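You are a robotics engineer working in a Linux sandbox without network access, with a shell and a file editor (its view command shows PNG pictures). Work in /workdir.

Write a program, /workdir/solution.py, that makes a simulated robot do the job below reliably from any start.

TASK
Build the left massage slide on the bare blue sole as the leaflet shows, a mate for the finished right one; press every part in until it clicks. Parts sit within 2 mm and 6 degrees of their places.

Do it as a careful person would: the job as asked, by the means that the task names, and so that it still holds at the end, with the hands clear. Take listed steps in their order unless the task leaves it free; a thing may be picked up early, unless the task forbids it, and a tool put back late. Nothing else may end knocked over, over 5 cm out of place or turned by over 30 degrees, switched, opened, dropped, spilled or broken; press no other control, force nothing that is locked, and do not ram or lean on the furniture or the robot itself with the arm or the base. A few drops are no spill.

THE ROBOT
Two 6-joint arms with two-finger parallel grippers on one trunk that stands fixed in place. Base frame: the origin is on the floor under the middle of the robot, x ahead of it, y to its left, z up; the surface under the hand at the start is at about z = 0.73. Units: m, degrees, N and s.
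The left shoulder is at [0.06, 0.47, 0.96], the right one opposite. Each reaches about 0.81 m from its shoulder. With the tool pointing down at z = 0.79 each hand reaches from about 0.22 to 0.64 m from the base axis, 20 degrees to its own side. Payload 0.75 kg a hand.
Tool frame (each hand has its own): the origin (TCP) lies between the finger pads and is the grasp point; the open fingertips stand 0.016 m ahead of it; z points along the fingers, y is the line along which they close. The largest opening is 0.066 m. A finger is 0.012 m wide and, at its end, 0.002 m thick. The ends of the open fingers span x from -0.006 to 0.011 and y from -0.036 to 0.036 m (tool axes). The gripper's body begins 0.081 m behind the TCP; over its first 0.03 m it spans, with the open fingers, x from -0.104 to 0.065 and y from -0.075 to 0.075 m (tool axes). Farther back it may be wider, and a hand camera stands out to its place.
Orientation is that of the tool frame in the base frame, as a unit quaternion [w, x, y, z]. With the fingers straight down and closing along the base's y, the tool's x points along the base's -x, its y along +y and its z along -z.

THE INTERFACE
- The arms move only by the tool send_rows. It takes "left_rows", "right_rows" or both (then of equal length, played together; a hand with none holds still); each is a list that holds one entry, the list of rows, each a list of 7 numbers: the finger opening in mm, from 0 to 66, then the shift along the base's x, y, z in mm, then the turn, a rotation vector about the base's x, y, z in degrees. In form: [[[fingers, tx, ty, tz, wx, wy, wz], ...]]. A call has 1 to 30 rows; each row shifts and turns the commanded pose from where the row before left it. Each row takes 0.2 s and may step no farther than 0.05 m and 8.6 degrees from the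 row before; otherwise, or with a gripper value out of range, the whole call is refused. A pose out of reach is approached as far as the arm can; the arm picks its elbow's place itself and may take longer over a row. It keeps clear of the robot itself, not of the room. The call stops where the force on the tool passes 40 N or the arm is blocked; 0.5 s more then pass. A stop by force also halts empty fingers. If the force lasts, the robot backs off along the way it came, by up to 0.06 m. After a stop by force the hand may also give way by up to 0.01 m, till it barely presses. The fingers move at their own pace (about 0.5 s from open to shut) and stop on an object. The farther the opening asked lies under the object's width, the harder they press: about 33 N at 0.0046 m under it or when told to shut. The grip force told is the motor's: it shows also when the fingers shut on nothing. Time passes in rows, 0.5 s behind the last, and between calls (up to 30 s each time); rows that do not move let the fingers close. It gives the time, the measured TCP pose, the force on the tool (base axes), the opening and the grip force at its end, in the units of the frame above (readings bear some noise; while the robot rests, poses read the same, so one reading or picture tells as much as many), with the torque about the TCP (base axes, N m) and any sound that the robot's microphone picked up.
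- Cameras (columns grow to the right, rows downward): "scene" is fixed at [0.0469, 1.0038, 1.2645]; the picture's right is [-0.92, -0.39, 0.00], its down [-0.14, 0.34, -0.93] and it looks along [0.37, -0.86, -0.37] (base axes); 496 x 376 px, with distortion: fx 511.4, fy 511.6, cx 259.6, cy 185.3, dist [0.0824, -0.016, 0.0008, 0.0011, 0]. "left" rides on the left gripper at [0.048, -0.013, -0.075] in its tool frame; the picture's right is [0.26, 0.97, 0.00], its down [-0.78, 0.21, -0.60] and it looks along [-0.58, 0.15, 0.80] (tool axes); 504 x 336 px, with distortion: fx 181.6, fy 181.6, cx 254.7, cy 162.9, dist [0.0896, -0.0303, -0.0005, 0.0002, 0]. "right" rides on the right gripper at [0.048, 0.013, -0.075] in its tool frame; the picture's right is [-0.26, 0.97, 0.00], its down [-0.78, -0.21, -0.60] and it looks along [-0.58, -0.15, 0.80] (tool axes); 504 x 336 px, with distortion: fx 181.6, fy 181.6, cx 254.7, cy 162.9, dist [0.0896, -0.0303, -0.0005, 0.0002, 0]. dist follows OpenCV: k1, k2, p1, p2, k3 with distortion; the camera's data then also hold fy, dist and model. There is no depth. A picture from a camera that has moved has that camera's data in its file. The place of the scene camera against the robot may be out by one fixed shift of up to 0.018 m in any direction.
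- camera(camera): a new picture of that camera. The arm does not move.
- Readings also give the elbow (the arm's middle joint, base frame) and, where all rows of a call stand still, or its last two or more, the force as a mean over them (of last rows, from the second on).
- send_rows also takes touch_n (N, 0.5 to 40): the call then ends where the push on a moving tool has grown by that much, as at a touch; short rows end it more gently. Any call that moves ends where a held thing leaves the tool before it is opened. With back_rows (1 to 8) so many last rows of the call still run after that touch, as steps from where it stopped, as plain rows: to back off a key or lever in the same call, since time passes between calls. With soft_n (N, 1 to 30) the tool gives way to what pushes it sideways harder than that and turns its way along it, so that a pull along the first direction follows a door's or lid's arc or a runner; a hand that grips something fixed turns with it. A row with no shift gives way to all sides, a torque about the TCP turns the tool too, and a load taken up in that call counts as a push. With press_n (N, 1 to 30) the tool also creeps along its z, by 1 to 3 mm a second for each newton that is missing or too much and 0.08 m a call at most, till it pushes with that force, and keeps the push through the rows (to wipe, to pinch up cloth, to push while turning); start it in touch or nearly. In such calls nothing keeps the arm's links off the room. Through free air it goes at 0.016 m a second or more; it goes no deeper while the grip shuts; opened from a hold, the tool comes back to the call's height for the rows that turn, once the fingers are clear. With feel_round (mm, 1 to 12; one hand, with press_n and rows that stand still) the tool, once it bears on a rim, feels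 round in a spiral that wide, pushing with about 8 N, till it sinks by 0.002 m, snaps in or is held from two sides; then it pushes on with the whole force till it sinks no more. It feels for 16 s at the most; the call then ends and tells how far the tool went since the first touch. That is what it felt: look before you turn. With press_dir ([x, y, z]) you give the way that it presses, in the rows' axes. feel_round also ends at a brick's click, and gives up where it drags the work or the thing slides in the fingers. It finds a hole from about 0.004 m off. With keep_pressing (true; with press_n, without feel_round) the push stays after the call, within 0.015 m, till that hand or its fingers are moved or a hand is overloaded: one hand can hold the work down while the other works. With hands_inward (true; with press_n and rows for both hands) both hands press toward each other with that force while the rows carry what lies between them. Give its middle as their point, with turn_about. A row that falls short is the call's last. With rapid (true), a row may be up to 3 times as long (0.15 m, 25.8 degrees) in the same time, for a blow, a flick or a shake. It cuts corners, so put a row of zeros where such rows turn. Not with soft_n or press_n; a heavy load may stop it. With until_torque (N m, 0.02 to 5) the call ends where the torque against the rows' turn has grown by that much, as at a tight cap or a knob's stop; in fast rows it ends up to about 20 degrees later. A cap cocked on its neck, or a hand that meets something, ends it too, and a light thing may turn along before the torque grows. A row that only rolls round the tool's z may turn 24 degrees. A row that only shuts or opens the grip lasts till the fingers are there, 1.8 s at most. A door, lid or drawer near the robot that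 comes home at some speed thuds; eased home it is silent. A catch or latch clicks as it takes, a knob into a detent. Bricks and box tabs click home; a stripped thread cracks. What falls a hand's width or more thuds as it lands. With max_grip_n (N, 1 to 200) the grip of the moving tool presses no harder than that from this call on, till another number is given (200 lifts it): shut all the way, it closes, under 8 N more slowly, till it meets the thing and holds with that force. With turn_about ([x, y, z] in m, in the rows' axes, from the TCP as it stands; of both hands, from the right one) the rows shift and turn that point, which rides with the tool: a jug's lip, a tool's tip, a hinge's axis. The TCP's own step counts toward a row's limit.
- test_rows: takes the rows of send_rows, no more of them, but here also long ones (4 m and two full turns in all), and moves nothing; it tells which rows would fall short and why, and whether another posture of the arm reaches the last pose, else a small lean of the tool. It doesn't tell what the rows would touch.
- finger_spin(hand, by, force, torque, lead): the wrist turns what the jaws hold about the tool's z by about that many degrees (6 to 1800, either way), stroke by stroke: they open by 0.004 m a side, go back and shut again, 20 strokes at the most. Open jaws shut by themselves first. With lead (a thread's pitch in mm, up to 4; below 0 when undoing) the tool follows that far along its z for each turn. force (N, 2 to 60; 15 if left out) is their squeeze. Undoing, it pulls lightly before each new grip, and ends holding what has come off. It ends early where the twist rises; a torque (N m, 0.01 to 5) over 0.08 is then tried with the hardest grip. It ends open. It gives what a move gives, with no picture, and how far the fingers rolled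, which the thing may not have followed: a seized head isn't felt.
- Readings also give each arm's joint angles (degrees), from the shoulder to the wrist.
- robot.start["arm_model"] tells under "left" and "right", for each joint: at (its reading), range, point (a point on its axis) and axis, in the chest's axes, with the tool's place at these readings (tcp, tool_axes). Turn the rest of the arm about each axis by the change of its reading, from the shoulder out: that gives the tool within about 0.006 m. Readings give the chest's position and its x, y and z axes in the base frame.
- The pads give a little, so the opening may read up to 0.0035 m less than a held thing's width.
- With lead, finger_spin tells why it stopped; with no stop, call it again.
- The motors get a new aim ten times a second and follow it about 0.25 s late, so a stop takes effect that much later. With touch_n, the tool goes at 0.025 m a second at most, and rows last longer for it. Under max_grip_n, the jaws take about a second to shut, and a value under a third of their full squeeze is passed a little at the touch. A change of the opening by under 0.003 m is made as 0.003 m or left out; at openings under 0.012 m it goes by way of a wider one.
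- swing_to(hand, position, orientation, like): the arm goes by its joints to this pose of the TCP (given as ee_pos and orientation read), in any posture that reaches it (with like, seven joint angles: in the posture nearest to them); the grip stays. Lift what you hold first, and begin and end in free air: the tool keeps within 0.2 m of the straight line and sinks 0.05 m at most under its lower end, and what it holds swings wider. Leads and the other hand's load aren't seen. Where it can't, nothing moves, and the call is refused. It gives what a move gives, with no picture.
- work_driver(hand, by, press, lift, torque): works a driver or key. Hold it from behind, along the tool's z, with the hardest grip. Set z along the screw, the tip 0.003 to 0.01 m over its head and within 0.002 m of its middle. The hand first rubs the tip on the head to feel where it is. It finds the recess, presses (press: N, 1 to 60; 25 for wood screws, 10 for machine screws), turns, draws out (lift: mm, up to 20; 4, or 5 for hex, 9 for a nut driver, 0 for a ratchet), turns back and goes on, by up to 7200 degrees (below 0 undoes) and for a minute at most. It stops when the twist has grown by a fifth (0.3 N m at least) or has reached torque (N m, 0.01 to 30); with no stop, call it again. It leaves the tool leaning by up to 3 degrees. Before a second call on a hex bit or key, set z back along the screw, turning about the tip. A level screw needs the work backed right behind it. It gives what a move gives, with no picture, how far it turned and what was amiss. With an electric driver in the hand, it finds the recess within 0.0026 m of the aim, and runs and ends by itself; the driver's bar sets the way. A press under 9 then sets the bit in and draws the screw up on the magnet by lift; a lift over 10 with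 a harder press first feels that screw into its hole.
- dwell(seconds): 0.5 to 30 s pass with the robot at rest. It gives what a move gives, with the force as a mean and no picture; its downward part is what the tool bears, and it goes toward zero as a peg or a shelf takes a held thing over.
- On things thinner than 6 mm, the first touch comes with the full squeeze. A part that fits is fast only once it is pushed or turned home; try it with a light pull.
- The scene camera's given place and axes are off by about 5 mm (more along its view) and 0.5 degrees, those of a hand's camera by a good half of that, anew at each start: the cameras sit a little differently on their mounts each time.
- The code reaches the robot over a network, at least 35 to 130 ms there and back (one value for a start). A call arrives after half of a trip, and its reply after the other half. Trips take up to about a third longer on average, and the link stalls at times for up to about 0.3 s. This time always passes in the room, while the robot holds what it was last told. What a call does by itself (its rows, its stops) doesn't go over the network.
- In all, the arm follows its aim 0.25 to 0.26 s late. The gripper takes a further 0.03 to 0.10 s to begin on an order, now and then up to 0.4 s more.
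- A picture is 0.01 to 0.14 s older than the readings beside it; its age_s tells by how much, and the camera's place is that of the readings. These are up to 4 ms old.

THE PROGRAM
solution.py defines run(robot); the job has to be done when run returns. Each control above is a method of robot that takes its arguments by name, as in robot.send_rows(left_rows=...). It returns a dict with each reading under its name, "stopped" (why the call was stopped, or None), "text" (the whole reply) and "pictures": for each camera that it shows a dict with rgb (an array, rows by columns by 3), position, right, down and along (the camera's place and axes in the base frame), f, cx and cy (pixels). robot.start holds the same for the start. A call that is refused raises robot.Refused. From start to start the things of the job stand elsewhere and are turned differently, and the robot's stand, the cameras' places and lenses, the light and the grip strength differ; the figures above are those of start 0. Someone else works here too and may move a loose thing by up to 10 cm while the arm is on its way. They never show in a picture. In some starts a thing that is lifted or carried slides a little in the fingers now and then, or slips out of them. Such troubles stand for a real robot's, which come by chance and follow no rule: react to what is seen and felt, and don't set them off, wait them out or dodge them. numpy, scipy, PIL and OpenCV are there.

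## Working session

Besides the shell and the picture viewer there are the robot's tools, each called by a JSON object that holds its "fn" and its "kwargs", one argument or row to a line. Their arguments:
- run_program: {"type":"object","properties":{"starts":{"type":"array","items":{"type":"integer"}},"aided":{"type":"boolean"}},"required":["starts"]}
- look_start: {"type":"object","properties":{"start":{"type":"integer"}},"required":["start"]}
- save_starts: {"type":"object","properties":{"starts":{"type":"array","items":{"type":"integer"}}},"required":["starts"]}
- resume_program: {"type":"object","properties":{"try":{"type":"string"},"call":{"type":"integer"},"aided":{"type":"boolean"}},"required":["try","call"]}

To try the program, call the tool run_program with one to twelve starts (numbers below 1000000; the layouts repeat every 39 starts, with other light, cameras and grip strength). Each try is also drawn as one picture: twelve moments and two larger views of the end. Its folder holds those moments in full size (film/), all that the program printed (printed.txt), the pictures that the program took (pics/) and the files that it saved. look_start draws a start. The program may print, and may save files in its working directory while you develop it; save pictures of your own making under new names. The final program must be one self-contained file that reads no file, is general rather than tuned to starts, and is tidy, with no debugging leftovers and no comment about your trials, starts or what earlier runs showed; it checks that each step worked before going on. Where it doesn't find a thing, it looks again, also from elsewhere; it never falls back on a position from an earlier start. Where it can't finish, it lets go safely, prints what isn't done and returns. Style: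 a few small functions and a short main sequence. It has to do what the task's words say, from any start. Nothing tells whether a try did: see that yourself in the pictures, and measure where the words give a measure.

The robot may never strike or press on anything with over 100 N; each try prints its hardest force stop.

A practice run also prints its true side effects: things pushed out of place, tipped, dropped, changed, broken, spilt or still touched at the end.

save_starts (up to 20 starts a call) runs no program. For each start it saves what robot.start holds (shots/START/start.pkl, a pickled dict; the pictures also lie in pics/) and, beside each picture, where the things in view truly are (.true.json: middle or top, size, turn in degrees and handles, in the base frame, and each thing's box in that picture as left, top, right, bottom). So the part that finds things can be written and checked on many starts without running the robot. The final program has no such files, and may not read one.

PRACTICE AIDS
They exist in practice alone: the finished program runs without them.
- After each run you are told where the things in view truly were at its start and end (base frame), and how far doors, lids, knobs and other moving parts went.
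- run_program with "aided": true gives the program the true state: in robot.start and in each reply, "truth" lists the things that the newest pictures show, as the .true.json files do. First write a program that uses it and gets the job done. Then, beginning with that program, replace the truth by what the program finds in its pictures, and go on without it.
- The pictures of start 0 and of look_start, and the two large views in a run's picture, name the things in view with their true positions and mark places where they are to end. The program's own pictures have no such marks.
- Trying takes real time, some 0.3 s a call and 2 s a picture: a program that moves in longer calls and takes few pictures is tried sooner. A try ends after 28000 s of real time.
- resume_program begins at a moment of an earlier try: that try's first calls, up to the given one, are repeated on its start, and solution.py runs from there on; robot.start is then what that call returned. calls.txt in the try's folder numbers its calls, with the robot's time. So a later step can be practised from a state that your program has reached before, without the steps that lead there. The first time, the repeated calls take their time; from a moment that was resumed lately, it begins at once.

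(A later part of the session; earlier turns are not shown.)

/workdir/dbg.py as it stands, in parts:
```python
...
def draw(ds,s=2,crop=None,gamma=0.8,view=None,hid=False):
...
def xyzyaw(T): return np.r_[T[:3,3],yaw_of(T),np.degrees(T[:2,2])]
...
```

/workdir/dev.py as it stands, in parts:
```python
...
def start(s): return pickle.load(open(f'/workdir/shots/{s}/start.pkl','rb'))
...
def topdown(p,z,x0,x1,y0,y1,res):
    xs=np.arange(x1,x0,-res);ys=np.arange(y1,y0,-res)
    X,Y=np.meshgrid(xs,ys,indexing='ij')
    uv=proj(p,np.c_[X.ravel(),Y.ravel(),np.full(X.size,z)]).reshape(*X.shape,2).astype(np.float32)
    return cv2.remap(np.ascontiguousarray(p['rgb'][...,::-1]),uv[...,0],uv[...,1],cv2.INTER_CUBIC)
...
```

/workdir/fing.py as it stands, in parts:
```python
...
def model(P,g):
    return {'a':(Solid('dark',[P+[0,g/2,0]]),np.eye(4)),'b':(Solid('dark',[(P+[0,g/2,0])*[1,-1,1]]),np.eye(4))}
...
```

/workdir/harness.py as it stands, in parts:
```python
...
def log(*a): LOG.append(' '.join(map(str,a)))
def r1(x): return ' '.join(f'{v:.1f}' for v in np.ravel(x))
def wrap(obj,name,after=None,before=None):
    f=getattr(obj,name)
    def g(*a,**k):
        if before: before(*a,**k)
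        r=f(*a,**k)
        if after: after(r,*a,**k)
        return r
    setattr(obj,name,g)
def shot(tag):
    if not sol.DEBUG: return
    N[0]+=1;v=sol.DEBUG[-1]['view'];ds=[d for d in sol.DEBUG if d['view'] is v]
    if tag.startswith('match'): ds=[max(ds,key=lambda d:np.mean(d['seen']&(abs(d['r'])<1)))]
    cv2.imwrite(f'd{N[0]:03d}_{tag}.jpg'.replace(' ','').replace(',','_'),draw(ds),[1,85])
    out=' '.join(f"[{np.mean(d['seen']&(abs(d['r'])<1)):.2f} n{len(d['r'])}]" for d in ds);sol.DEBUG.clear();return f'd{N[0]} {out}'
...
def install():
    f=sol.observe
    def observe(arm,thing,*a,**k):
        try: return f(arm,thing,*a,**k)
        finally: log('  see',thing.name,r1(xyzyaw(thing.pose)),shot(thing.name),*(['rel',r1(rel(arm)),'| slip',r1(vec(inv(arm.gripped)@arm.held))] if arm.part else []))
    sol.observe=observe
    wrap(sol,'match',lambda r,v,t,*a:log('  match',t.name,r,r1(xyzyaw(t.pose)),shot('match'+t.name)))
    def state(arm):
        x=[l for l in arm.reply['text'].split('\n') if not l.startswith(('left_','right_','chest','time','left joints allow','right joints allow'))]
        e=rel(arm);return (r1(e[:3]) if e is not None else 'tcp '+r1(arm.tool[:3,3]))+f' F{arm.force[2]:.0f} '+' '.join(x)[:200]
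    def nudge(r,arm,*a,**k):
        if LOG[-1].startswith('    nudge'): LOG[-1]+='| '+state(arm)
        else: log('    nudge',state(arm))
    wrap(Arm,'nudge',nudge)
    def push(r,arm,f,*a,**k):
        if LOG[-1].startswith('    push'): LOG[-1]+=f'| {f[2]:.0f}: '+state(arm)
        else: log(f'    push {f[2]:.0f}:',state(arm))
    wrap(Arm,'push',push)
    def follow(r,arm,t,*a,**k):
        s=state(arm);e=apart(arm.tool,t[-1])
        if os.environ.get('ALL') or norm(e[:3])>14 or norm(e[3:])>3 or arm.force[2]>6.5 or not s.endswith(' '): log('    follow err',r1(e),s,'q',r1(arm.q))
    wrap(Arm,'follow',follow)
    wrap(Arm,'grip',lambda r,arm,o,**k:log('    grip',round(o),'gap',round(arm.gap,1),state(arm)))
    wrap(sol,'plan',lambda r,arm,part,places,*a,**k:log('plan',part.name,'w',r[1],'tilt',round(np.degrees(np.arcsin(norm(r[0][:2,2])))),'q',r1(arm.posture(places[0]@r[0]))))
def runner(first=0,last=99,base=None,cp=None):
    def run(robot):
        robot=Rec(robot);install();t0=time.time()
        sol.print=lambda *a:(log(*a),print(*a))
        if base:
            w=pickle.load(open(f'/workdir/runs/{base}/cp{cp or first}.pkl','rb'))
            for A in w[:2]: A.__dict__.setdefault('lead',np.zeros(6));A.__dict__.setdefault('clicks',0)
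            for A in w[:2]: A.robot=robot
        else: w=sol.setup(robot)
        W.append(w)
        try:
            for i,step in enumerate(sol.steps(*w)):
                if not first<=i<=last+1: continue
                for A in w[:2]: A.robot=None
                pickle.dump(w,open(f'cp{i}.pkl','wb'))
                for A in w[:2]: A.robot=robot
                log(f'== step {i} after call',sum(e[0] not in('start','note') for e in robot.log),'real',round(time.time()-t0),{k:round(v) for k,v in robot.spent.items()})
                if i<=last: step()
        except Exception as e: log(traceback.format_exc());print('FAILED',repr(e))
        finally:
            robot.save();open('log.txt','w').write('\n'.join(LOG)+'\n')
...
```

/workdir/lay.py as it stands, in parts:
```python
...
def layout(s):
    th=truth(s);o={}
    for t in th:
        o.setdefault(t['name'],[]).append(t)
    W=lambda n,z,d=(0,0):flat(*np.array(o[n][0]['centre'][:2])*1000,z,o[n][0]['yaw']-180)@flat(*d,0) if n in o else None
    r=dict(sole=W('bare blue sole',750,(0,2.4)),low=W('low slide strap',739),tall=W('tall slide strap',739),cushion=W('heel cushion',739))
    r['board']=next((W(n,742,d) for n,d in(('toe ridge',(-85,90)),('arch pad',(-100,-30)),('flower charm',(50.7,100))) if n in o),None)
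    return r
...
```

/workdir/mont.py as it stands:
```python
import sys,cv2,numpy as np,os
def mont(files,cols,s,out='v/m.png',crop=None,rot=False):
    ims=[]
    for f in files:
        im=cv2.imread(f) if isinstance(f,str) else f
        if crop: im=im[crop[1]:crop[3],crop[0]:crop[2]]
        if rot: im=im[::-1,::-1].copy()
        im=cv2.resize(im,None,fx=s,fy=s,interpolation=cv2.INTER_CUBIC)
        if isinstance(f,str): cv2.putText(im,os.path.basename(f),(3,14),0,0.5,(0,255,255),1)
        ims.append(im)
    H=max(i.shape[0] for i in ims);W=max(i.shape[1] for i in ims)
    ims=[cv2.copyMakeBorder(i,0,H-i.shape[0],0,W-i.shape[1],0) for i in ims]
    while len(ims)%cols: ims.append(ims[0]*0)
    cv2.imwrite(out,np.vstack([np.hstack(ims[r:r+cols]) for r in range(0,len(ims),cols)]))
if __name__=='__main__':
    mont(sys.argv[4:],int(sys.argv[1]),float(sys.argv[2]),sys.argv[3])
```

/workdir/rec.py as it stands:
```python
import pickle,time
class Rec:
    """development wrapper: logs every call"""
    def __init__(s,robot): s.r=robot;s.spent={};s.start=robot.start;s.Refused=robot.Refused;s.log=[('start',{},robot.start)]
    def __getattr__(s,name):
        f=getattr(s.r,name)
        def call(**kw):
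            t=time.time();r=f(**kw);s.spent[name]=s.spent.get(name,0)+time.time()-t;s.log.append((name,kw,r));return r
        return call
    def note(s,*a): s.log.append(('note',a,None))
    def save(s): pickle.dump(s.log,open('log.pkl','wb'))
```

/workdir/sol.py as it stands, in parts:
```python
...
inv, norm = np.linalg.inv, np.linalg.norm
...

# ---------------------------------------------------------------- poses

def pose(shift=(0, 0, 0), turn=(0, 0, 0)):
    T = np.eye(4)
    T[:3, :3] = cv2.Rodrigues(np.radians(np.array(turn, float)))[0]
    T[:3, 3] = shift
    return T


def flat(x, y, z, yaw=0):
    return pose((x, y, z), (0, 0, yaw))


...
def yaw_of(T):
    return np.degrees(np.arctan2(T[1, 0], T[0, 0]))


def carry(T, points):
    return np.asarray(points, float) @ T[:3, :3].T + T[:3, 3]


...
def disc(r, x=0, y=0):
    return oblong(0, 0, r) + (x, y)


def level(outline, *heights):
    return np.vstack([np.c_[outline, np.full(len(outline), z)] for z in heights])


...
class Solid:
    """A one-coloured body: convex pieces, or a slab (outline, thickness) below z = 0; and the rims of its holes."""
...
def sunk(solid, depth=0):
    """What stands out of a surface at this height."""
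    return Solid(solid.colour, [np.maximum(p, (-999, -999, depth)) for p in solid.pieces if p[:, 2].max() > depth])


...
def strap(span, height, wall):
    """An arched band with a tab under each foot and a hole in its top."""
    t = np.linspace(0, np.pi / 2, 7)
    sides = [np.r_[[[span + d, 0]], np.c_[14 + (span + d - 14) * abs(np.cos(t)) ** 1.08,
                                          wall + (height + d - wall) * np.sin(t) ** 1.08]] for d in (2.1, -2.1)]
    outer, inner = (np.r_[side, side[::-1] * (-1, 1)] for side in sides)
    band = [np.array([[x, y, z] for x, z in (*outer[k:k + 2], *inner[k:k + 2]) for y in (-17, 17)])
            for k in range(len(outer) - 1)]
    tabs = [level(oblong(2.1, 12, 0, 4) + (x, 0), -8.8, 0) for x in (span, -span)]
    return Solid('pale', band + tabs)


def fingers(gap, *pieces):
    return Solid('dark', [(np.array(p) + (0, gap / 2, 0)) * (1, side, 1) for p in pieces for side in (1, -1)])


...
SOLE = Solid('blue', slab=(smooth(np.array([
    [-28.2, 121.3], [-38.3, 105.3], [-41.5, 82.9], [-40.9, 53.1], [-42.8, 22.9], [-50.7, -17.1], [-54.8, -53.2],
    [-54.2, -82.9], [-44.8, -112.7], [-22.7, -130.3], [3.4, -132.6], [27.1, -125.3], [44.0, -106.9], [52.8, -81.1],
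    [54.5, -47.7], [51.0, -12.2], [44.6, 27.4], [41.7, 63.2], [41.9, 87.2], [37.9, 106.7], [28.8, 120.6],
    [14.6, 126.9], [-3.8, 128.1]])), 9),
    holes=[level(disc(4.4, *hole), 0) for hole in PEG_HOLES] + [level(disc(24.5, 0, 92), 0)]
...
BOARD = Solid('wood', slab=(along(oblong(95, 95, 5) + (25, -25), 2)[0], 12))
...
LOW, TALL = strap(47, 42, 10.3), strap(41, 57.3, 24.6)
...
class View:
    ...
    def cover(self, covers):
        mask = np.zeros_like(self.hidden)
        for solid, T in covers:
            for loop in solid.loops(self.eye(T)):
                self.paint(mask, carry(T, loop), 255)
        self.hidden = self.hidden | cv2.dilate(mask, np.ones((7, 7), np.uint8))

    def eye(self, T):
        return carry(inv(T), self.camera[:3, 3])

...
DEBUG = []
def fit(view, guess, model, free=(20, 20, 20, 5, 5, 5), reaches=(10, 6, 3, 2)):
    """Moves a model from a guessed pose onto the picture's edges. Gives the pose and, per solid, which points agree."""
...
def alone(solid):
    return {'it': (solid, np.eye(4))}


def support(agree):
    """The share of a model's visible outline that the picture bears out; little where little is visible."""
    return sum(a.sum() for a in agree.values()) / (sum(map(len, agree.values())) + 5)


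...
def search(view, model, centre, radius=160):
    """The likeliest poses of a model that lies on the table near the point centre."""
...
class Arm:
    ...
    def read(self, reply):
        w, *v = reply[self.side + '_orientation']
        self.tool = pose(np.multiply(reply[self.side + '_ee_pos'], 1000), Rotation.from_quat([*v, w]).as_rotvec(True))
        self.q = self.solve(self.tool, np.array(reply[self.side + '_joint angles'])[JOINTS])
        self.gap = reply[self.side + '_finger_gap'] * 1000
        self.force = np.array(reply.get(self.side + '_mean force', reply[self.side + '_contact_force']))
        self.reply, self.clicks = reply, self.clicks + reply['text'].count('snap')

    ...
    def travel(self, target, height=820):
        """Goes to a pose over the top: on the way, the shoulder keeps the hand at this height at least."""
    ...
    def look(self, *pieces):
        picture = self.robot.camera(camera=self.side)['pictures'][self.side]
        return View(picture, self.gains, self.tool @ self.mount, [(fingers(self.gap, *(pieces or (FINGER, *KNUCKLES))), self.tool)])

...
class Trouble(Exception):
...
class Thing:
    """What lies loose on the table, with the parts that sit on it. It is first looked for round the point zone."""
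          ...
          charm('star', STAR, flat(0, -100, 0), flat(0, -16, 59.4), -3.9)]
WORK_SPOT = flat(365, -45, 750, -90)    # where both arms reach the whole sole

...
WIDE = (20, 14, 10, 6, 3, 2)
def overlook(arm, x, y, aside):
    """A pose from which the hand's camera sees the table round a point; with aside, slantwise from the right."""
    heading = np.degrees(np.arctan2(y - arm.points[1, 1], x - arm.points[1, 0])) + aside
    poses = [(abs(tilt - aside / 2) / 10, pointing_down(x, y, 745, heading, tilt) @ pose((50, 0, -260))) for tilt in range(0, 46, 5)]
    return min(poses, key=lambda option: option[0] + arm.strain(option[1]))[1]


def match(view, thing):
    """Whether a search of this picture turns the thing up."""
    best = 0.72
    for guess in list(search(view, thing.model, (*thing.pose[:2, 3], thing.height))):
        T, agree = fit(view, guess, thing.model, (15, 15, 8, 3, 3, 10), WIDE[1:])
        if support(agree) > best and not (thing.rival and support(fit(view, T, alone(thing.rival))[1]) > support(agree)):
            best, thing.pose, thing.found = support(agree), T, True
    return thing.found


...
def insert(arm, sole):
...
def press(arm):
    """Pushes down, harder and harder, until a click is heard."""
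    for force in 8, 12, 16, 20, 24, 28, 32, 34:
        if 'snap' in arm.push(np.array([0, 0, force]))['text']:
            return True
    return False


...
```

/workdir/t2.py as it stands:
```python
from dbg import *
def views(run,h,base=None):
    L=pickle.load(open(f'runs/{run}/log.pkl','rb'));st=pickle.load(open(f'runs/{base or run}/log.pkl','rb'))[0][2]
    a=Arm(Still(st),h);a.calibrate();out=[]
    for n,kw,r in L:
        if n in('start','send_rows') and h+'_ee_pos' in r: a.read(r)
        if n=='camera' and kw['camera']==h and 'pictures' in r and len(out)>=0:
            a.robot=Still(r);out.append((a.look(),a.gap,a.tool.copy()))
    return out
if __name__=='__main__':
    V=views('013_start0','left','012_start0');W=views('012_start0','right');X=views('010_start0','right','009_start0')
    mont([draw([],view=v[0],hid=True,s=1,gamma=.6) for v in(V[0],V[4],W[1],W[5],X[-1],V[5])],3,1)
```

View /workdir/v/m.png

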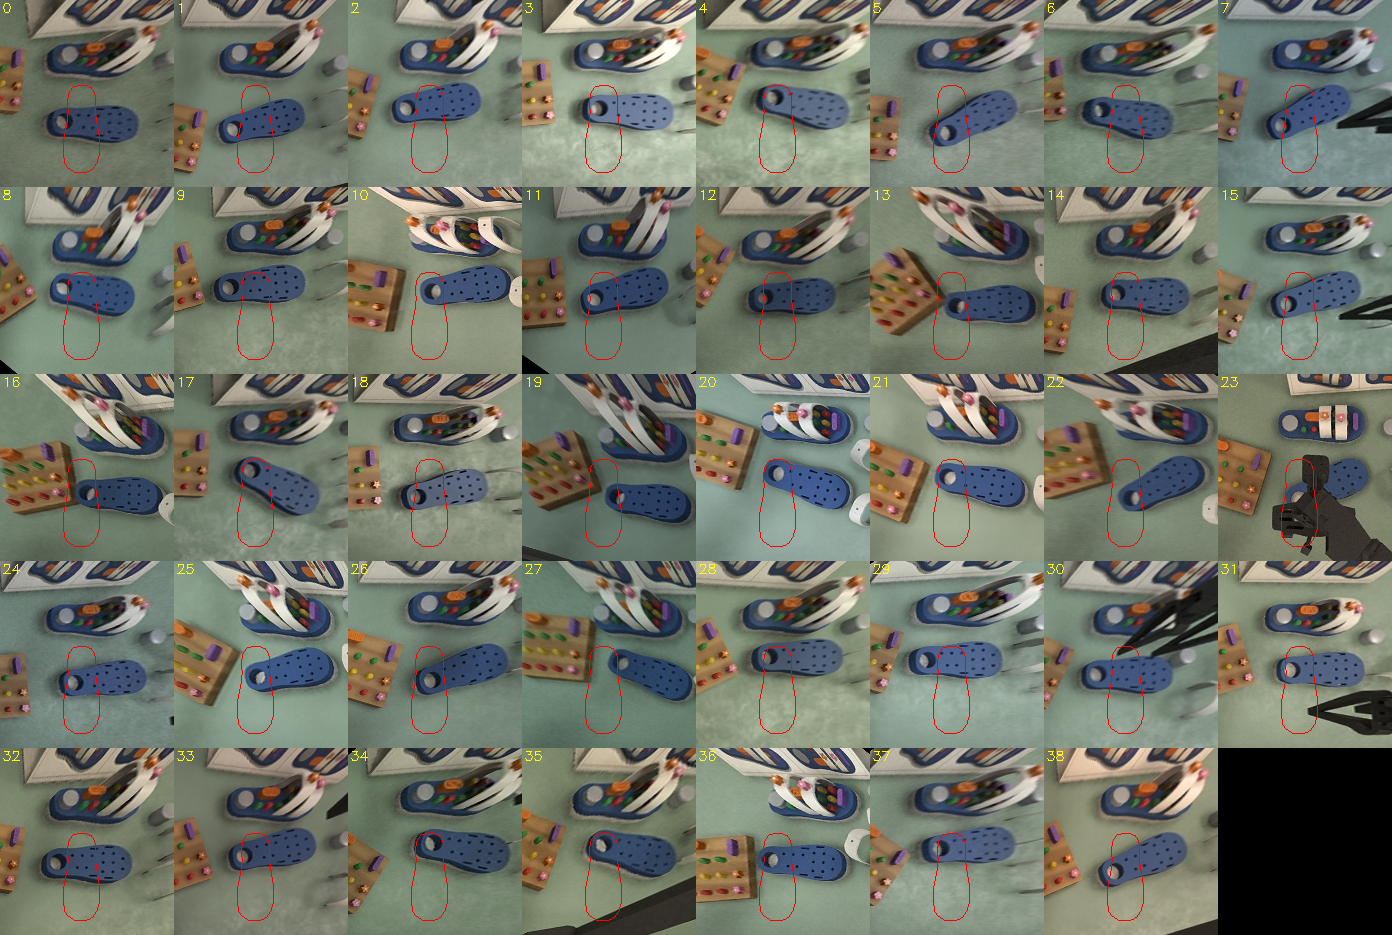

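```bash
cd /workdir; cat > z4.py <<'E'
from dbg import *
import lay,dev
ims=[]
for s in (13,16,19,27):
    l=lay.layout(s);st=dev.start(s)
    im=dev.topdown(st['pictures']['scene'],.742,.24,.80,-.32,.36,.002)
    for P,c in ((carry(flat(415,-45,750,-90),level(SOLE.slab[0],0)),(0,0,255)),(carry(l['sole'],level(SOLE.slab[0],0)),(0,255,0)),(carry(l['board'],level(BOARD.slab[0],0)),(0,255,0))):
        cv2.polylines(im,[np.c_[(360-P[:,1])/2,(800-P[:,0])/2].astype(np.int32)],True,c)
    ims.append(im)
mont(ims,4,1)
E
python z4.py
```

```text
(no output)
```

View /workdir/v/m.png

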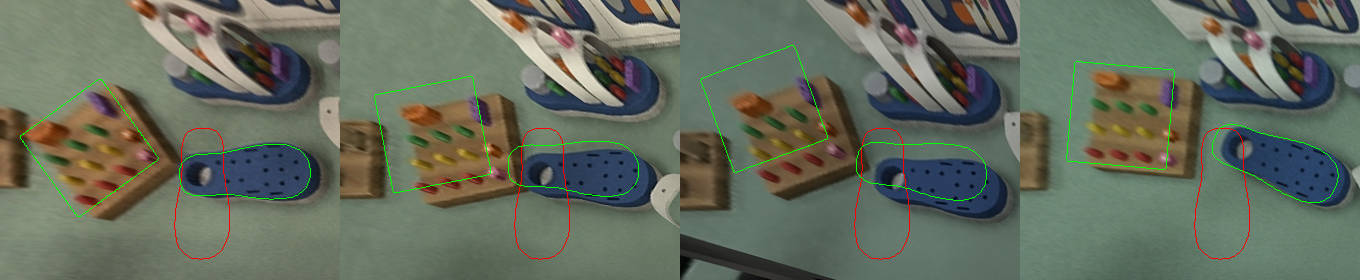

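```bash
cd /workdir; sed -i 's/flat(365, -45, 750, -90)/flat(415, -45, 750, -90)/; s/for force in 8, 12, 16, 20, 24, 28, 32, 34:/for force in 8, 14, 20, 26, 31, 35:/' sol.py; cat > solution.py <<'E'
import sys; sys.path.insert(0,'/workdir')
import harness
run=harness.runner(14,20,'021_start0',6)
E
```

```text
(no output)
```

{"fn": "resume_program", "kwargs": {
  "try": "021_start0",
  "call": 189
}}

```text
start 0: the program ran to its end; ended at 386 s after 23 calls; force stops 0; side effects: none; picture: runs/022_start0/film.png
truly, at the start (base frame, m): bare blue sole middle [0.451, -0.105, 0.74], turned 177.0 degrees; heel cushion middle [0.657, -0.356, 0.74], turned 167.0 degrees; arch pad middle [0.683, 0.246, 0.743], turned 173.0 degrees; toe ridge middle [0.655, 0.129, 0.742], turned 173.0 degrees; red massage stud middle [0.536, 0.283, 0.743], turned 173.0 degrees; yellow massage stud middle [0.586, 0.278, 0.743], turned 173.0 degrees; red massage stud middle [0.531, 0.234, 0.743], turned 173.0 degrees; yellow massage stud middle [0.58, 0.228, 0.743], turned 173.0 degrees; green massage stud middle [0.636, 0.272, 0.743], turned 173.0 degrees; yellow massage stud middle [0.575, 0.178, 0.743], turned 173.0 degrees; green massage stud middle [0.63, 0.222, 0.743], turned 173.0 degrees; red massage stud middle [0.525, 0.184, 0.743], turned 173.0 degrees; green massage stud middle [0.624, 0.173, 0.743], turned 173.0 degrees; low slide strap middle [0.42, -0.356, 0.756], turned -169.0 degrees; tall slide strap middle [0.558, -0.387, 0.764], turned -178.0 degrees; flower charm middle [0.519, 0.134, 0.742], turned 173.0 degrees
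truly, at the end (base frame, m): bare blue sole middle [0.361, -0.048, 0.74], turned 90.0 degrees; heel cushion middle [0.455, -0.048, 0.749], turned 126.0 degrees; arch pad middle [0.383, -0.031, 0.752], turned 89.0 degrees; toe ridge middle [0.258, -0.045, 0.751], turned 90.0 degrees; red massage stud middle [0.535, 0.284, 0.743], turned 173.0 degrees; yellow massage stud middle [0.584, 0.278, 0.743], turned 173.0 degrees; red massage stud middle [0.529, 0.234, 0.743], turned 173.0 degrees; yellow massage stud middle [0.578, 0.229, 0.743], turned 173.0 degrees; green massage stud middle [0.634, 0.272, 0.743], turned 173.0 degrees; yellow massage stud middle [0.572, 0.179, 0.743], turned 173.0 degrees; green massage stud middle [0.629, 0.223, 0.743], turned 173.0 degrees; red massage stud middle [0.288, -0.076, 0.751], turned -171.0 degrees; green massage stud middle [0.623, 0.173, 0.743], turned 173.0 degrees; low slide strap middle [0.42, -0.356, 0.756], turned -169.0 degrees; tall slide strap middle [0.558, -0.387, 0.764], turned -178.0 degrees; flower charm middle [0.516, 0.135, 0.742], turned 173.0 degrees
  trouble: the low strap is not where it was
  trouble: the low strap is not where it was
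  trouble: the low strap is not where it was
  trouble: the low strap is not where it was
  trouble: the low strap is not where it was
  trouble: the low strap is not where it was
FAILED Trouble('the low strap is not where it was')
```

```bash
cd /workdir; head -24 runs/022_start0/log.txt | cut -c1-300; ls runs/022_start0/ | head -30; python mont.py 2 0.7 v/m.png $(ls runs/022_start0/d*.jpg | head -4)
```

```text
== step 14 after call 0 real 0 {}
== step 15 after call 1 real 5 {'send_rows': 5}
plan low strap w 34 tilt 5 q 18.8 26.7 110.4 -4.2 50.4 12.1
  see low strap 405.8 -366.9 729.2 9.8 1.1 4.6 d1 [0.36 n502]
  trouble: the low strap is not where it was
  match low strap True 402.2 -365.8 725.2 -170.1 -0.5 5.5 d2 [0.92 n559]
plan low strap w 34 tilt 5 q 20.1 26.2 112.4 -6.0 48.0 14.6
  see low strap 402.2 -365.8 725.2 -170.1 -0.5 5.5 d3 [0.28 n498]
  trouble: the low strap is not where it was
  match low strap True 401.9 -364.9 725.7 -169.5 0.8 5.0 d4 [0.87 n550]
plan low strap w 34 tilt 5 q 19.7 26.7 111.3 -4.8 49.5 12.7
  see low strap 401.9 -364.9 725.7 -169.5 0.8 5.0 d5 [0.31 n541]
  trouble: the low strap is not where it was
  match low strap True 402.3 -365.0 725.2 10.1 -0.1 5.2 d6 [0.91 n558]
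plan low strap w 34 tilt 5 q 19.9 26.3 112.1 -5.5 48.3 13.8
  see low strap 402.3 -365.0 725.2 10.1 -0.1 5.2 d7 [0.29 n535]
  trouble: the low strap is not where it was
  match low strap True 402.0 -364.9 724.6 -169.5 0.4 5.0 d8 [0.89 n554]
plan low strap w 34 tilt 5 q 19.7 26.6 111.7 -5.0 48.7 13.0
  see low strap 402.0 -364.9 724.6 -169.5 0.4 5.0 d9 [0.29 n505]
  trouble: the low strap is not where it was
  match low strap True 402.5 -365.2 725.0 -169.6 0.9 5.2 d10 [0.89 n554]
plan low strap w 34 tilt 5 q 19.7 27.0 111.0 -4.9 49.7 12.8
  see low strap 402.5 -365.2 725.0 -169.6 0.9 5.2 d11 [0.32 n537]
calls.txt
cp14.pkl
cp15.pkl
d001_lowstrap.jpg
d002_matchlowstrap.jpg
d003_lowstrap.jpg
d004_matchlowstrap.jpg
d005_lowstrap.jpg
d006_matchlowstrap.jpg
d007_lowstrap.jpg
d008_matchlowstrap.jpg
d009_lowstrap.jpg
d010_matchlowstrap.jpg
d011_lowstrap.jpg
film
film.png
log.pkl
log.txt
pics
printed.txt
solution.py
```

View /workdir/v/m.png

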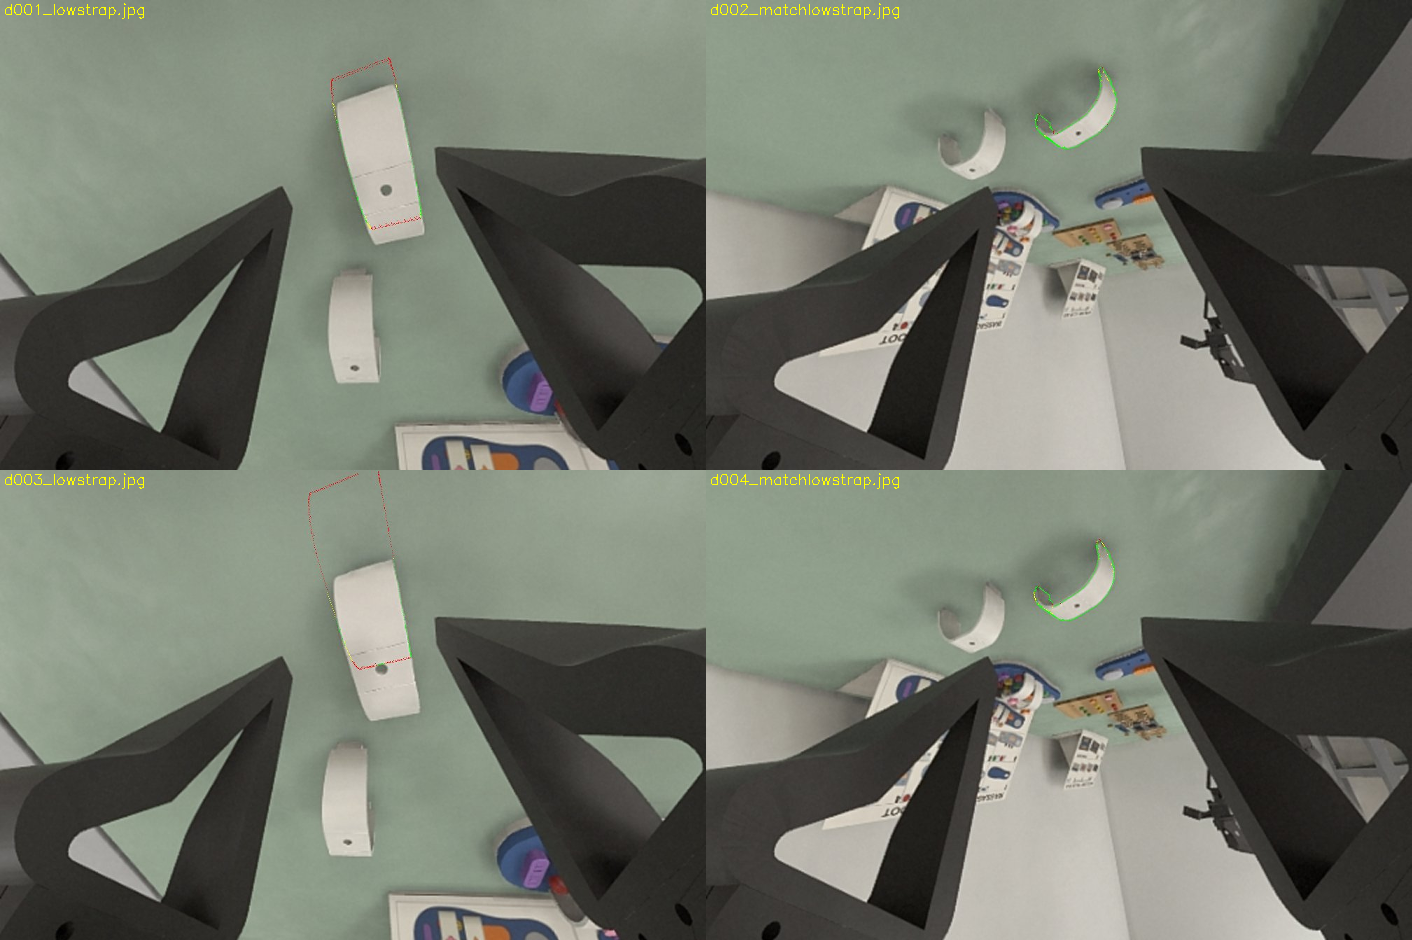

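```bash
cd /workdir; cat > ed.py <<'E'
class Ed:
    def __init__(s,f='/workdir/sol.py'): s.f=f;s.s=open(f).read()
    def rep(s,a,b):
        assert s.s.count(a)>=1,a
        s.s=s.s.replace(a,b)
    def between(s,a,b,new):
        i=s.s.index(a);j=s.s.index(b,i+1) if b else len(s.s);s.s=s.s[:i]+new+s.s[j:]
    def save(s): open(s.f,'w').write(s.s)
E
python - <<'E'
from ed import Ed
e=Ed()
e.rep("return Solid('pale', band + tabs)","return Solid('pale', band + tabs, holes=[level(disc(3.3), height + 2.1)])")
e.rep("for p in solid.pieces if p[:, 2].max() > depth])","for p in solid.pieces if p[:, 2].max() > depth], holes=solid.holes)")
e.between("def match(view","# ------------------------------------------------","""def match(view, thing, radius):
    \"\"\"The best fit that a search of this picture turns up for a thing.\"\"\"
    best = thing.pose, {}
    for guess in list(search(view, thing.model, (*thing.pose[:2, 3], thing.height), radius)):
        T, agree = fit(view, guess, thing.model, (15, 15, 8, 3, 3, 10), WIDE[1:])
        if support(agree) > support(best[1]):
            if not thing.rival or support(fit(view, T, alone(thing.rival))[1]) < support(agree):
                best = T, agree
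    return best


def find(arm, thing):
    x, y = thing.pose[:2, 3]
    for dx, dy, turn in (0, 0, 0), (70, 0, -20), (-70, 0, 20), (0, 70, 0), (0, -70, 0), (0, 0, -50):
        arm.travel(overlook(arm, x + dx, y + dy, thing.aside + turn))
        T, agree = match(arm.look(), thing, 160)
        if support(agree) > 0.72:
            upright = flat(*carry(arm.tool, (0, 0, -100)), yaw_of(T)) @ flat(*T[:3, :3].T @ (T[:3, 3] - carry(arm.tool, (0, 0, -100))))
            thing.pose, thing.found = flat(*upright[:2, 3], thing.height, yaw_of(T)), True
            return
    raise Trouble(f'the {thing.name} is not to be found')


def observe(arm, thing):
    \"\"\"Takes a picture and corrects the pose of a thing, and of the part in the fingers.\"\"\"
    view = arm.look()
    if arm.part:
        T, agree = fit(view, arm.tool @ arm.gripped, alone(arm.part.solid), (1.5, 1.5, 1.5, 1, 1, 1), (6, 4, 3, 2))
        arm.held = inv(arm.tool) @ T
        view.cover([(arm.part.solid, T)])
    T, agree = fit(view, thing.pose, thing.model, (20, 20, 10, 4, 4, 5), WIDE)
    if support(agree) < 0.7:
        T, agree = max((T, agree), match(view, thing, 42), key=lambda found: support(found[1]))
    if support(agree) < 0.6:
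        thing.found = False
        raise Trouble(f'the {thing.name} is not where it was')
    thing.pose = T
    return agree


""")
e.save()
h=Ed('/workdir/harness.py')
h.between("    wrap(sol,'match'","    def state","    wrap(sol,'match',lambda r,v,t,*a:log('  match',t.name,round(support(r[1]),2),r1(xyzyaw(r[0])),shot('match'+t.name)))\n    wrap(sol,'find',lambda r,a,t:log('  found',r1(xyzyaw(t.pose))))\n")
h.rep("        W.append(w)\n","        if base:\n            for t,f in zip(w[5],(sol.LOW,sol.TALL)):\n                if t.name in t.model: t.model[t.name]=f,np.eye(4)\n        W.append(w)\n")
h.save()
E
cat > z5.py <<'E'
from t2 import *
W=views('022_start0','right','021_start0')
ims=[]
for i in (0,2):
    t=Thing('low',LOW,(405,-366,739),60,TALL);DEBUG.clear()
    T,a=match(W[i][0],t,42);print(xyzyaw(T),support(a))
    for d in DEBUG: print('  ',xyzyaw(d['T']),np.mean(d['seen']&(abs(d['r'])<1)).round(2),d['sd'])
    fit(W[i][0],T,t.model,reaches=(2,));ims.append(draw(DEBUG[-1],s=3,crop=(190,20,350,200)))
mont(ims,2,1)
v,_,tool=W[1];T,a=match(v,t,160);P=carry(tool,(0,0,-100));print(xyzyaw(T),xyzyaw(flat(*P,yaw_of(T))@flat(*T[:3,:3].T@(T[:3,3]-P))))
E
python z5.py
```

```text
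[ 423.87 -361.6   740.27   11.54   -2.24    2.96] 0.9543726235741445
   [ 423.83 -361.54  740.3  -168.46   -2.      2.91] 0.96 [0.08 0.25 0.22 0.38 0.28 0.13]
   [ 418.67 -361.84  735.22 -168.8    11.88    3.89] 0.62 [0.16 0.26 0.37 0.29 0.8  0.18]
   [ 423.87 -361.6   740.27   11.54   -2.24    2.96] 0.96 [0.09 0.25 0.22 0.38 0.32 0.13]
   [ 418.67 -361.81  735.37   11.26   11.45    3.78] 0.59 [0.16 0.26 0.37 0.29 0.79 0.18]
   [ 401.26 -396.51  742.69  104.04   -3.93   -1.53] 0.34 [0.18 0.72 2.99 0.77 1.03 0.56]
   [ 392.48 -339.26  738.86  -83.34   -6.91    1.33] 0.32 [0.6  0.86 3.21 0.94 1.22 0.55]
   [ 366.17 -367.91  739.61    9.54   -2.8    -3.7 ] 0.26 [1.82 1.38 1.92 1.05 2.6  1.59]
   [ 392.3  -339.32  738.66   96.68   -6.64    1.33] 0.31 [0.61 0.85 3.24 0.91 1.25 0.54]
[ 424.55 -360.08  740.96 -168.07   -2.57    2.3 ] 0.9134275618374559
   [ 424.55 -360.08  740.96 -168.07   -2.57    2.3 ] 0.92 [0.09 0.19 0.21 0.29 0.31 0.11]
   [ 419.61 -361.09  735.11 -168.57   11.17    4.66] 0.65 [0.17 0.15 0.33 0.19 0.85 0.11]
   [ 424.55 -360.05  740.98   11.94   -2.5     2.29] 0.92 [0.09 0.19 0.21 0.29 0.3  0.11]
   [ 401.11 -397.02  748.24  103.44   -5.42    0.54] 0.37 [0.18 0.59 3.08 0.58 0.65 0.47]
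   [ 393.53 -341.48  728.62  -91.1    -0.41    0.05] 0.22 [0.67 1.54 3.72 2.37 1.34 1.07]
   [ 368.47 -370.39  738.68   11.34   -1.76    0.69] 0.28 [1.75 1.09 1.77 0.9  2.59 1.08]
   [ 393.95 -341.02  730.66   85.76    2.15   -0.65] 0.2 [0.67 1.4  3.06 2.33 1.33 1.19]
[ 402.17 -365.89  725.17 -170.18   -0.43    5.58] [ 400.04 -336.51  747.57 -170.18    0.      0.  ]
```

View /workdir/v/m.png

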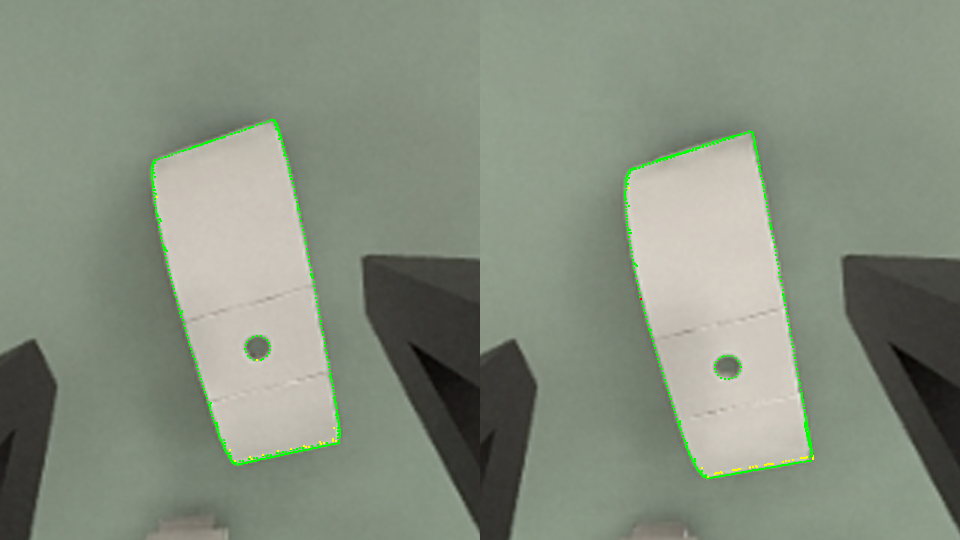

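```bash
cd /workdir; python - <<'E'
from ed import Ed
e=Ed()
e.between("            upright = flat","            return","            thing.pose, thing.found = flat(*T[:2, 3], thing.height, yaw_of(T)), True\n")
e.rep("if support(agree) < 0.7:","if support(agree) < 0.75:")
e.rep("planned)[:2]) > 35","planned)[:2]) > 45")
e.save()
E
```

```text
(no output)
```

{"fn": "resume_program", "kwargs": {
  "try": "021_start0",
  "call": 189
}}

```text
start 0: the program ran to its end; ended at 592 s after 148 calls; force stops 0; side effects: none; picture: runs/023_start0/film.png
truly, at the start (base frame, m): bare blue sole middle [0.451, -0.105, 0.74], turned 177.0 degrees; heel cushion middle [0.657, -0.356, 0.74], turned 167.0 degrees; arch pad middle [0.683, 0.246, 0.743], turned 173.0 degrees; toe ridge middle [0.655, 0.129, 0.742], turned 173.0 degrees; red massage stud middle [0.536, 0.283, 0.743], turned 173.0 degrees; yellow massage stud middle [0.586, 0.278, 0.743], turned 173.0 degrees; red massage stud middle [0.531, 0.234, 0.743], turned 173.0 degrees; yellow massage stud middle [0.58, 0.228, 0.743], turned 173.0 degrees; green massage stud middle [0.636, 0.272, 0.743], turned 173.0 degrees; yellow massage stud middle [0.575, 0.178, 0.743], turned 173.0 degrees; green massage stud middle [0.63, 0.222, 0.743], turned 173.0 degrees; red massage stud middle [0.525, 0.184, 0.743], turned 173.0 degrees; green massage stud middle [0.624, 0.173, 0.743], turned 173.0 degrees; low slide strap middle [0.42, -0.356, 0.756], turned -169.0 degrees; tall slide strap middle [0.558, -0.387, 0.764], turned -178.0 degrees; flower charm middle [0.519, 0.134, 0.742], turned 173.0 degrees
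truly, at the end (base frame, m): bare blue sole middle [0.359, -0.056, 0.74], turned 90.0 degrees; heel cushion middle [0.453, -0.056, 0.749], turned 126.0 degrees; arch pad middle [0.381, -0.039, 0.752], turned 89.0 degrees; toe ridge middle [0.256, -0.053, 0.751], turned 90.0 degrees; red massage stud middle [0.535, 0.285, 0.743], turned 173.0 degrees; yellow massage stud middle [0.584, 0.279, 0.743], turned 173.0 degrees; red massage stud middle [0.529, 0.235, 0.743], turned 173.0 degrees; yellow massage stud middle [0.578, 0.229, 0.743], turned 173.0 degrees; green massage stud middle [0.634, 0.273, 0.743], turned 173.0 degrees; yellow massage stud middle [0.572, 0.179, 0.743], turned 173.0 degrees; green massage stud middle [0.628, 0.223, 0.743], turned 173.0 degrees; red massage stud middle [0.286, -0.084, 0.751], turned -171.0 degrees; green massage stud middle [0.622, 0.173, 0.743], turned 173.0 degrees; low slide strap middle [0.299, -0.056, 0.767], turned 89.0 degrees; tall slide strap middle [0.345, -0.056, 0.774], turned 90.0 degrees; flower charm middle [0.298, -0.056, 0.794], turned 162.0 degrees
DONE low strap 0.95
DONE tall strap 0.56
DONE flower 0.9
DONE star 0.87
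```

```bash
cd /workdir; cut -c1-400 runs/023_start0/log.txt
```

```text
== step 14 after call 0 real 0 {}
== step 15 after call 1 real 5 {'send_rows': 5}
plan low strap w 34 tilt 5 q 18.8 26.7 110.4 -4.2 50.4 12.1
  match low strap 0.95 423.9 -361.2 740.3 -168.4 -2.0 2.6 d1 [0.96 n525]
  see low strap 423.9 -361.2 740.3 -168.4 -2.0 2.6 None
  see low strap 422.4 -357.3 740.0 -168.3 -0.6 3.1 d2 [0.90 n520]
  see low strap 421.8 -355.2 740.4 -168.2 -0.4 2.8 d3 [0.96 n494]
    nudge tcp 417.4 -355.0 791.2 F2 
    grip 0 gap 32.8 tcp 417.5 -355.3 791.2 F6 
  see low strap 421.8 -357.5 740.7 -168.1 -0.1 3.4 d4 [0.95 n427]
  see sole 370.7 -47.2 752.4 -90.1 -4.2 0.0 d5 [0.97 n424] [0.89 n502] rel 11.8 -9.6 46.8 5.8 -7.8 -178.3 | slip -0.1 0.1 -0.0 0.0 -0.2 -0.0
  see sole 368.3 -45.6 752.1 -90.0 -3.8 0.1 d6 [0.97 n425] [0.80 n584] rel 1.8 4.6 26.0 -0.1 -0.7 179.6 | slip -0.1 0.1 -0.0 0.0 -0.0 -0.0
  see sole 367.6 -45.0 752.3 -90.0 -3.7 0.2 d7 [0.96 n429] [0.80 n596] rel 0.3 0.4 15.5 0.2 -0.7 180.0 | slip -0.1 0.1 0.0 0.1 0.0 -0.0
    nudge 0.9 -1.5 12.3 F1 | 0.0 -0.0 11.7 F2 | -0.3 0.2 10.7 F2 | -0.5 0.2 10.2 F2 | -0.0 -0.0 8.3 F2 | 0.9 -0.7 5.5 F2 
    push 8: 2.5 -1.4 2.3 F6 | 14: 3.0 -1.9 1.7 F9 | 20: 3.2 -1.3 1.2 F21 | 26: 3.0 -1.4 0.2 F25 heard: snap| 0: 5.4 -1.8 0.3 F5 | 0: 5.2 -1.7 0.2 F0 
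    grip 43 gap 42.9 5.1 -1.4 0.3 F-1 
  see sole 368.7 -51.2 752.8 -90.5 -3.7 0.5 d8 [0.88 n1281]
DONE low strap 0.95
== step 16 after call 33 real 89 {'send_rows': 76, 'camera': 10}
plan tall strap w 34 tilt 5 q 12.2 39.2 84.9 -7.5 53.1 15.0
  match tall strap 0.92 561.7 -391.7 736.6 1.7 -0.8 2.7 d9 [0.93 n556]
  see tall strap 561.7 -391.7 736.6 1.7 -0.8 2.7 None
    follow err -2.2 1.9 -2.6 -0.5 3.3 0.4 tcp 556.4 -385.2 829.5 F1  q 10.5 44.0 67.0 -2.1 77.0 -170.9
  see tall strap 558.9 -393.2 736.0 1.5 -1.3 4.4 d10 [0.90 n411]
  see tall strap 559.1 -390.9 736.2 1.7 -1.7 3.7 d11 [0.82 n457]
    nudge tcp 554.4 -387.1 801.3 F2 
    grip 0 gap 32.8 tcp 554.3 -387.1 801.1 F3 
  see tall strap 558.6 -389.9 736.2 1.5 -2.4 2.3 d12 [0.86 n387]
  see sole 368.2 -54.1 747.9 -90.8 -3.2 1.8 d13 [0.85 n389] [0.85 n738] rel 2.9 4.9 56.0 -0.1 -1.6 0.7 | slip 0.0 -0.0 0.1 0.0 0.1 -0.0
  see sole 365.9 -52.6 748.0 -90.5 -3.0 1.5 d14 [0.87 n389] [0.77 n692] rel 3.8 2.4 24.1 0.1 -1.1 -0.7 | slip 0.0 -0.0 0.1 -0.0 -0.1 -0.1
  match sole 0.73 365.4 -52.6 748.2 -90.5 -3.0 1.5 d15 [0.87 n391]
  see sole 365.3 -52.6 748.2 -90.5 -3.0 1.6 None rel -0.1 -0.1 15.7 -0.2 -0.1 0.2 | slip 0.1 -0.1 0.0 -0.0 -0.3 0.0
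    nudge 0.7 -0.5 12.2 F2 | 0.7 -0.5 11.2 F2 | -0.1 0.8 10.9 F2 | 0.1 -1.2 10.0 F1 | -0.1 -0.7 9.6 F2 | -0.5 -0.6 9.2 F2 | 1.2 1.6 8.8 F2 | -0.4 -0.2 8.5 F2 | 0.9 -0.3 6.8 F1 | 0.4 -0.9 5.6 F2 | -0.2 -0.2 5.1 F2 
    push 8: 1.7 -1.6 -1.5 F2 | 14: 0.9 -1.8 -3.2 F13 | 20: 0.6 -2.1 -3.4 F19 | 26: 0.4 -2.1 -4.6 F23 heard: snap| 0: 0.4 -2.3 -4.5 F7 | 0: 1.1 -2.5 -4.5 F-2 
    grip 43 gap 42.6 1.0 -2.4 -4.3 F-2 
  match sole 0.71 365.7 -57.0 747.6 -90.1 -3.1 0.6 d16 [0.72 n1286]
  see sole 365.7 -57.0 747.6 -90.1 -3.1 0.6 None
DONE tall strap 0.56
== step 17 after call 70 real 191 {'send_rows': 164, 'camera': 20}
== step 18 after call 71 real 196 {'send_rows': 169, 'camera': 20}
plan flower w 24 tilt 10 q 35.9 50.3 68.3 1.1 49.9 -5.7
  see board 577.2 224.9 742.0 -5.5 -1.2 1.4 d17 [0.98 n786]
  see board 576.8 225.7 742.1 -5.6 -1.1 1.4 d18 [0.98 n573]
  see board 576.5 226.2 741.9 -5.6 -1.1 1.5 d19 [0.96 n457]
    nudge tcp 518.5 130.4 762.3 F2 
    grip 0 gap 21.6 tcp 518.3 131.0 761.8 F2 
  see board 576.6 226.8 741.8 -5.7 -1.4 1.5 d20 [0.97 n289]
  match sole 0.47 356.3 -65.4 749.7 -90.5 0.1 1.6 d21 [0.98 n55]
  see sole 356.4 -64.0 750.2 -89.3 0.2 1.9 None rel -6.4 5.9 38.9 4.0 -0.4 70.8 | slip -0.6 0.3 0.5 -0.0 0.1 0.0
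  match sole 0.7 356.7 -63.6 749.9 -89.3 0.4 1.0 d22 [1.00 n55]
  see sole 356.7 -63.6 749.9 -89.3 0.4 1.0 None rel 0.9 3.9 30.2 -0.3 -1.9 71.9 | slip -0.5 0.3 0.4 0.0 0.1 -0.2
  match sole 0.63 356.7 -62.6 746.5 -89.4 1.5 0.9 d23 [0.95 n56]
  see sole 356.7 -62.6 746.4 -89.4 1.6 0.8 None rel -1.4 -3.3 15.4 1.0 -0.9 72.4 | slip -0.4 0.2 0.3 0.0 -0.1 -0.1
    nudge -0.9 -1.3 10.7 F2 | -0.5 -0.3 9.8 F2 | 0.8 0.0 8.8 F2 | 2.0 0.6 8.9 F1 | 0.2 -0.4 8.8 F0 | -0.1 0.1 8.6 F2 | -0.0 0.0 8.4 F2 | 0.5 -0.6 7.5 F4 | 0.7 -0.6 7.4 F6 | 0.7 -0.6 7.4 F6 | 0.7 -0.6 7.4 F6 | 0.8 -0.6 7.4 F6 | 0.2 -0.7 7.3 F3 | 0.7 -0.7 7.1 F4 | 0.1 0.1 5.9 F2 | -0.6 0.2 4.5 F2 | -0.1 0.1 3.5 F2 
    push 8: 0.1 0.2 2.5 F7 | 14: -0.1 0.0 1.0 F15 heard: snap| 0: -0.6 -0.2 1.2 F5 | 0: -0.3 -0.1 1.8 F-2 
    grip 33 gap 32.8 0.5 0.2 3.8 F-2 
  match sole 0.66 358.0 -64.5 749.4 -89.3 0.0 1.6 d24 [0.66 n1294]
  see sole 358.0 -64.5 749.3 -89.3 0.0 1.6 None
DONE flower 0.9
== step 19 after call 112 real 303 {'send_rows': 260, 'camera': 29}
plan star w 24 tilt 20 q 37.6 52.9 65.1 -14.7 43.8 41.2
  see board 577.2 223.3 741.0 -6.2 -0.9 1.8 d25 [0.97 n744]
  see board 576.2 224.4 740.8 -6.1 -0.9 1.8 d26 [0.98 n476]
  see board 576.0 225.7 741.2 -6.1 -1.0 1.7 d27 [0.97 n394]
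    nudge tcp 560.8 126.5 767.2 F2 | tcp 560.1 127.5 765.6 F2 | tcp 559.6 127.5 763.5 F2 
    grip 0 gap 22.4 tcp 559.8 127.3 763.4 F4 
  see board 575.8 225.7 740.8 -6.0 -0.9 1.6 d28 [0.89 n266]
  match sole 0.15 362.3 -38.3 744.0 -136.0 4.1 2.5 d29 [0.94 n66]
  see sole 360.4 -64.6 751.9 -88.6 -0.6 2.2 None rel 5.9 0.1 50.7 -2.6 0.5 -0.7 | slip 0.5 -0.1 -0.3 0.0 0.0 0.1
  see sole 360.7 -63.6 752.1 -88.5 -0.7 2.3 d30 [0.91 n65] [0.76 n1181] rel -0.9 1.1 24.5 -0.0 -0.3 -0.2 | slip 0.4 -0.0 -0.2 -0.0 -0.0 0.1
  see sole 360.8 -63.3 752.0 -88.4 -0.7 2.1 d31 [0.85 n66] [0.76 n1114] rel -0.8 -0.0 15.1 0.0 -0.1 0.2 | slip 0.3 -0.1 -0.1 -0.1 0.0 0.1
    nudge -0.8 -1.2 11.0 F2 | -0.8 -0.6 9.0 F2 | -0.9 -0.6 8.7 F2 | 0.6 1.0 7.8 F2 | -0.2 -1.1 6.5 F1 | 0.6 0.3 5.9 F2 | -0.5 -0.7 4.8 F2 | -0.1 -0.1 3.0 F1 
    push 8: -1.2 -0.8 -0.2 F7 | 14: -1.2 -0.8 -0.6 F14 | 20: -1.3 -0.6 -1.4 F20 heard: snap| 0: -1.5 -0.8 -1.1 F3 | 0: -1.7 -0.7 -0.9 F-2 
    grip 33 gap 33.3 -2.2 0.2 -0.7 F-2 
  match sole 0.75 359.9 -63.4 752.1 -88.4 -0.6 2.4 d32 [0.75 n1363]
  see sole 359.9 -63.4 752.1 -88.4 -0.6 2.4 None
DONE star 0.87
== step 20 after call 147 real 409 {'send_rows': 350, 'camera': 38}
```

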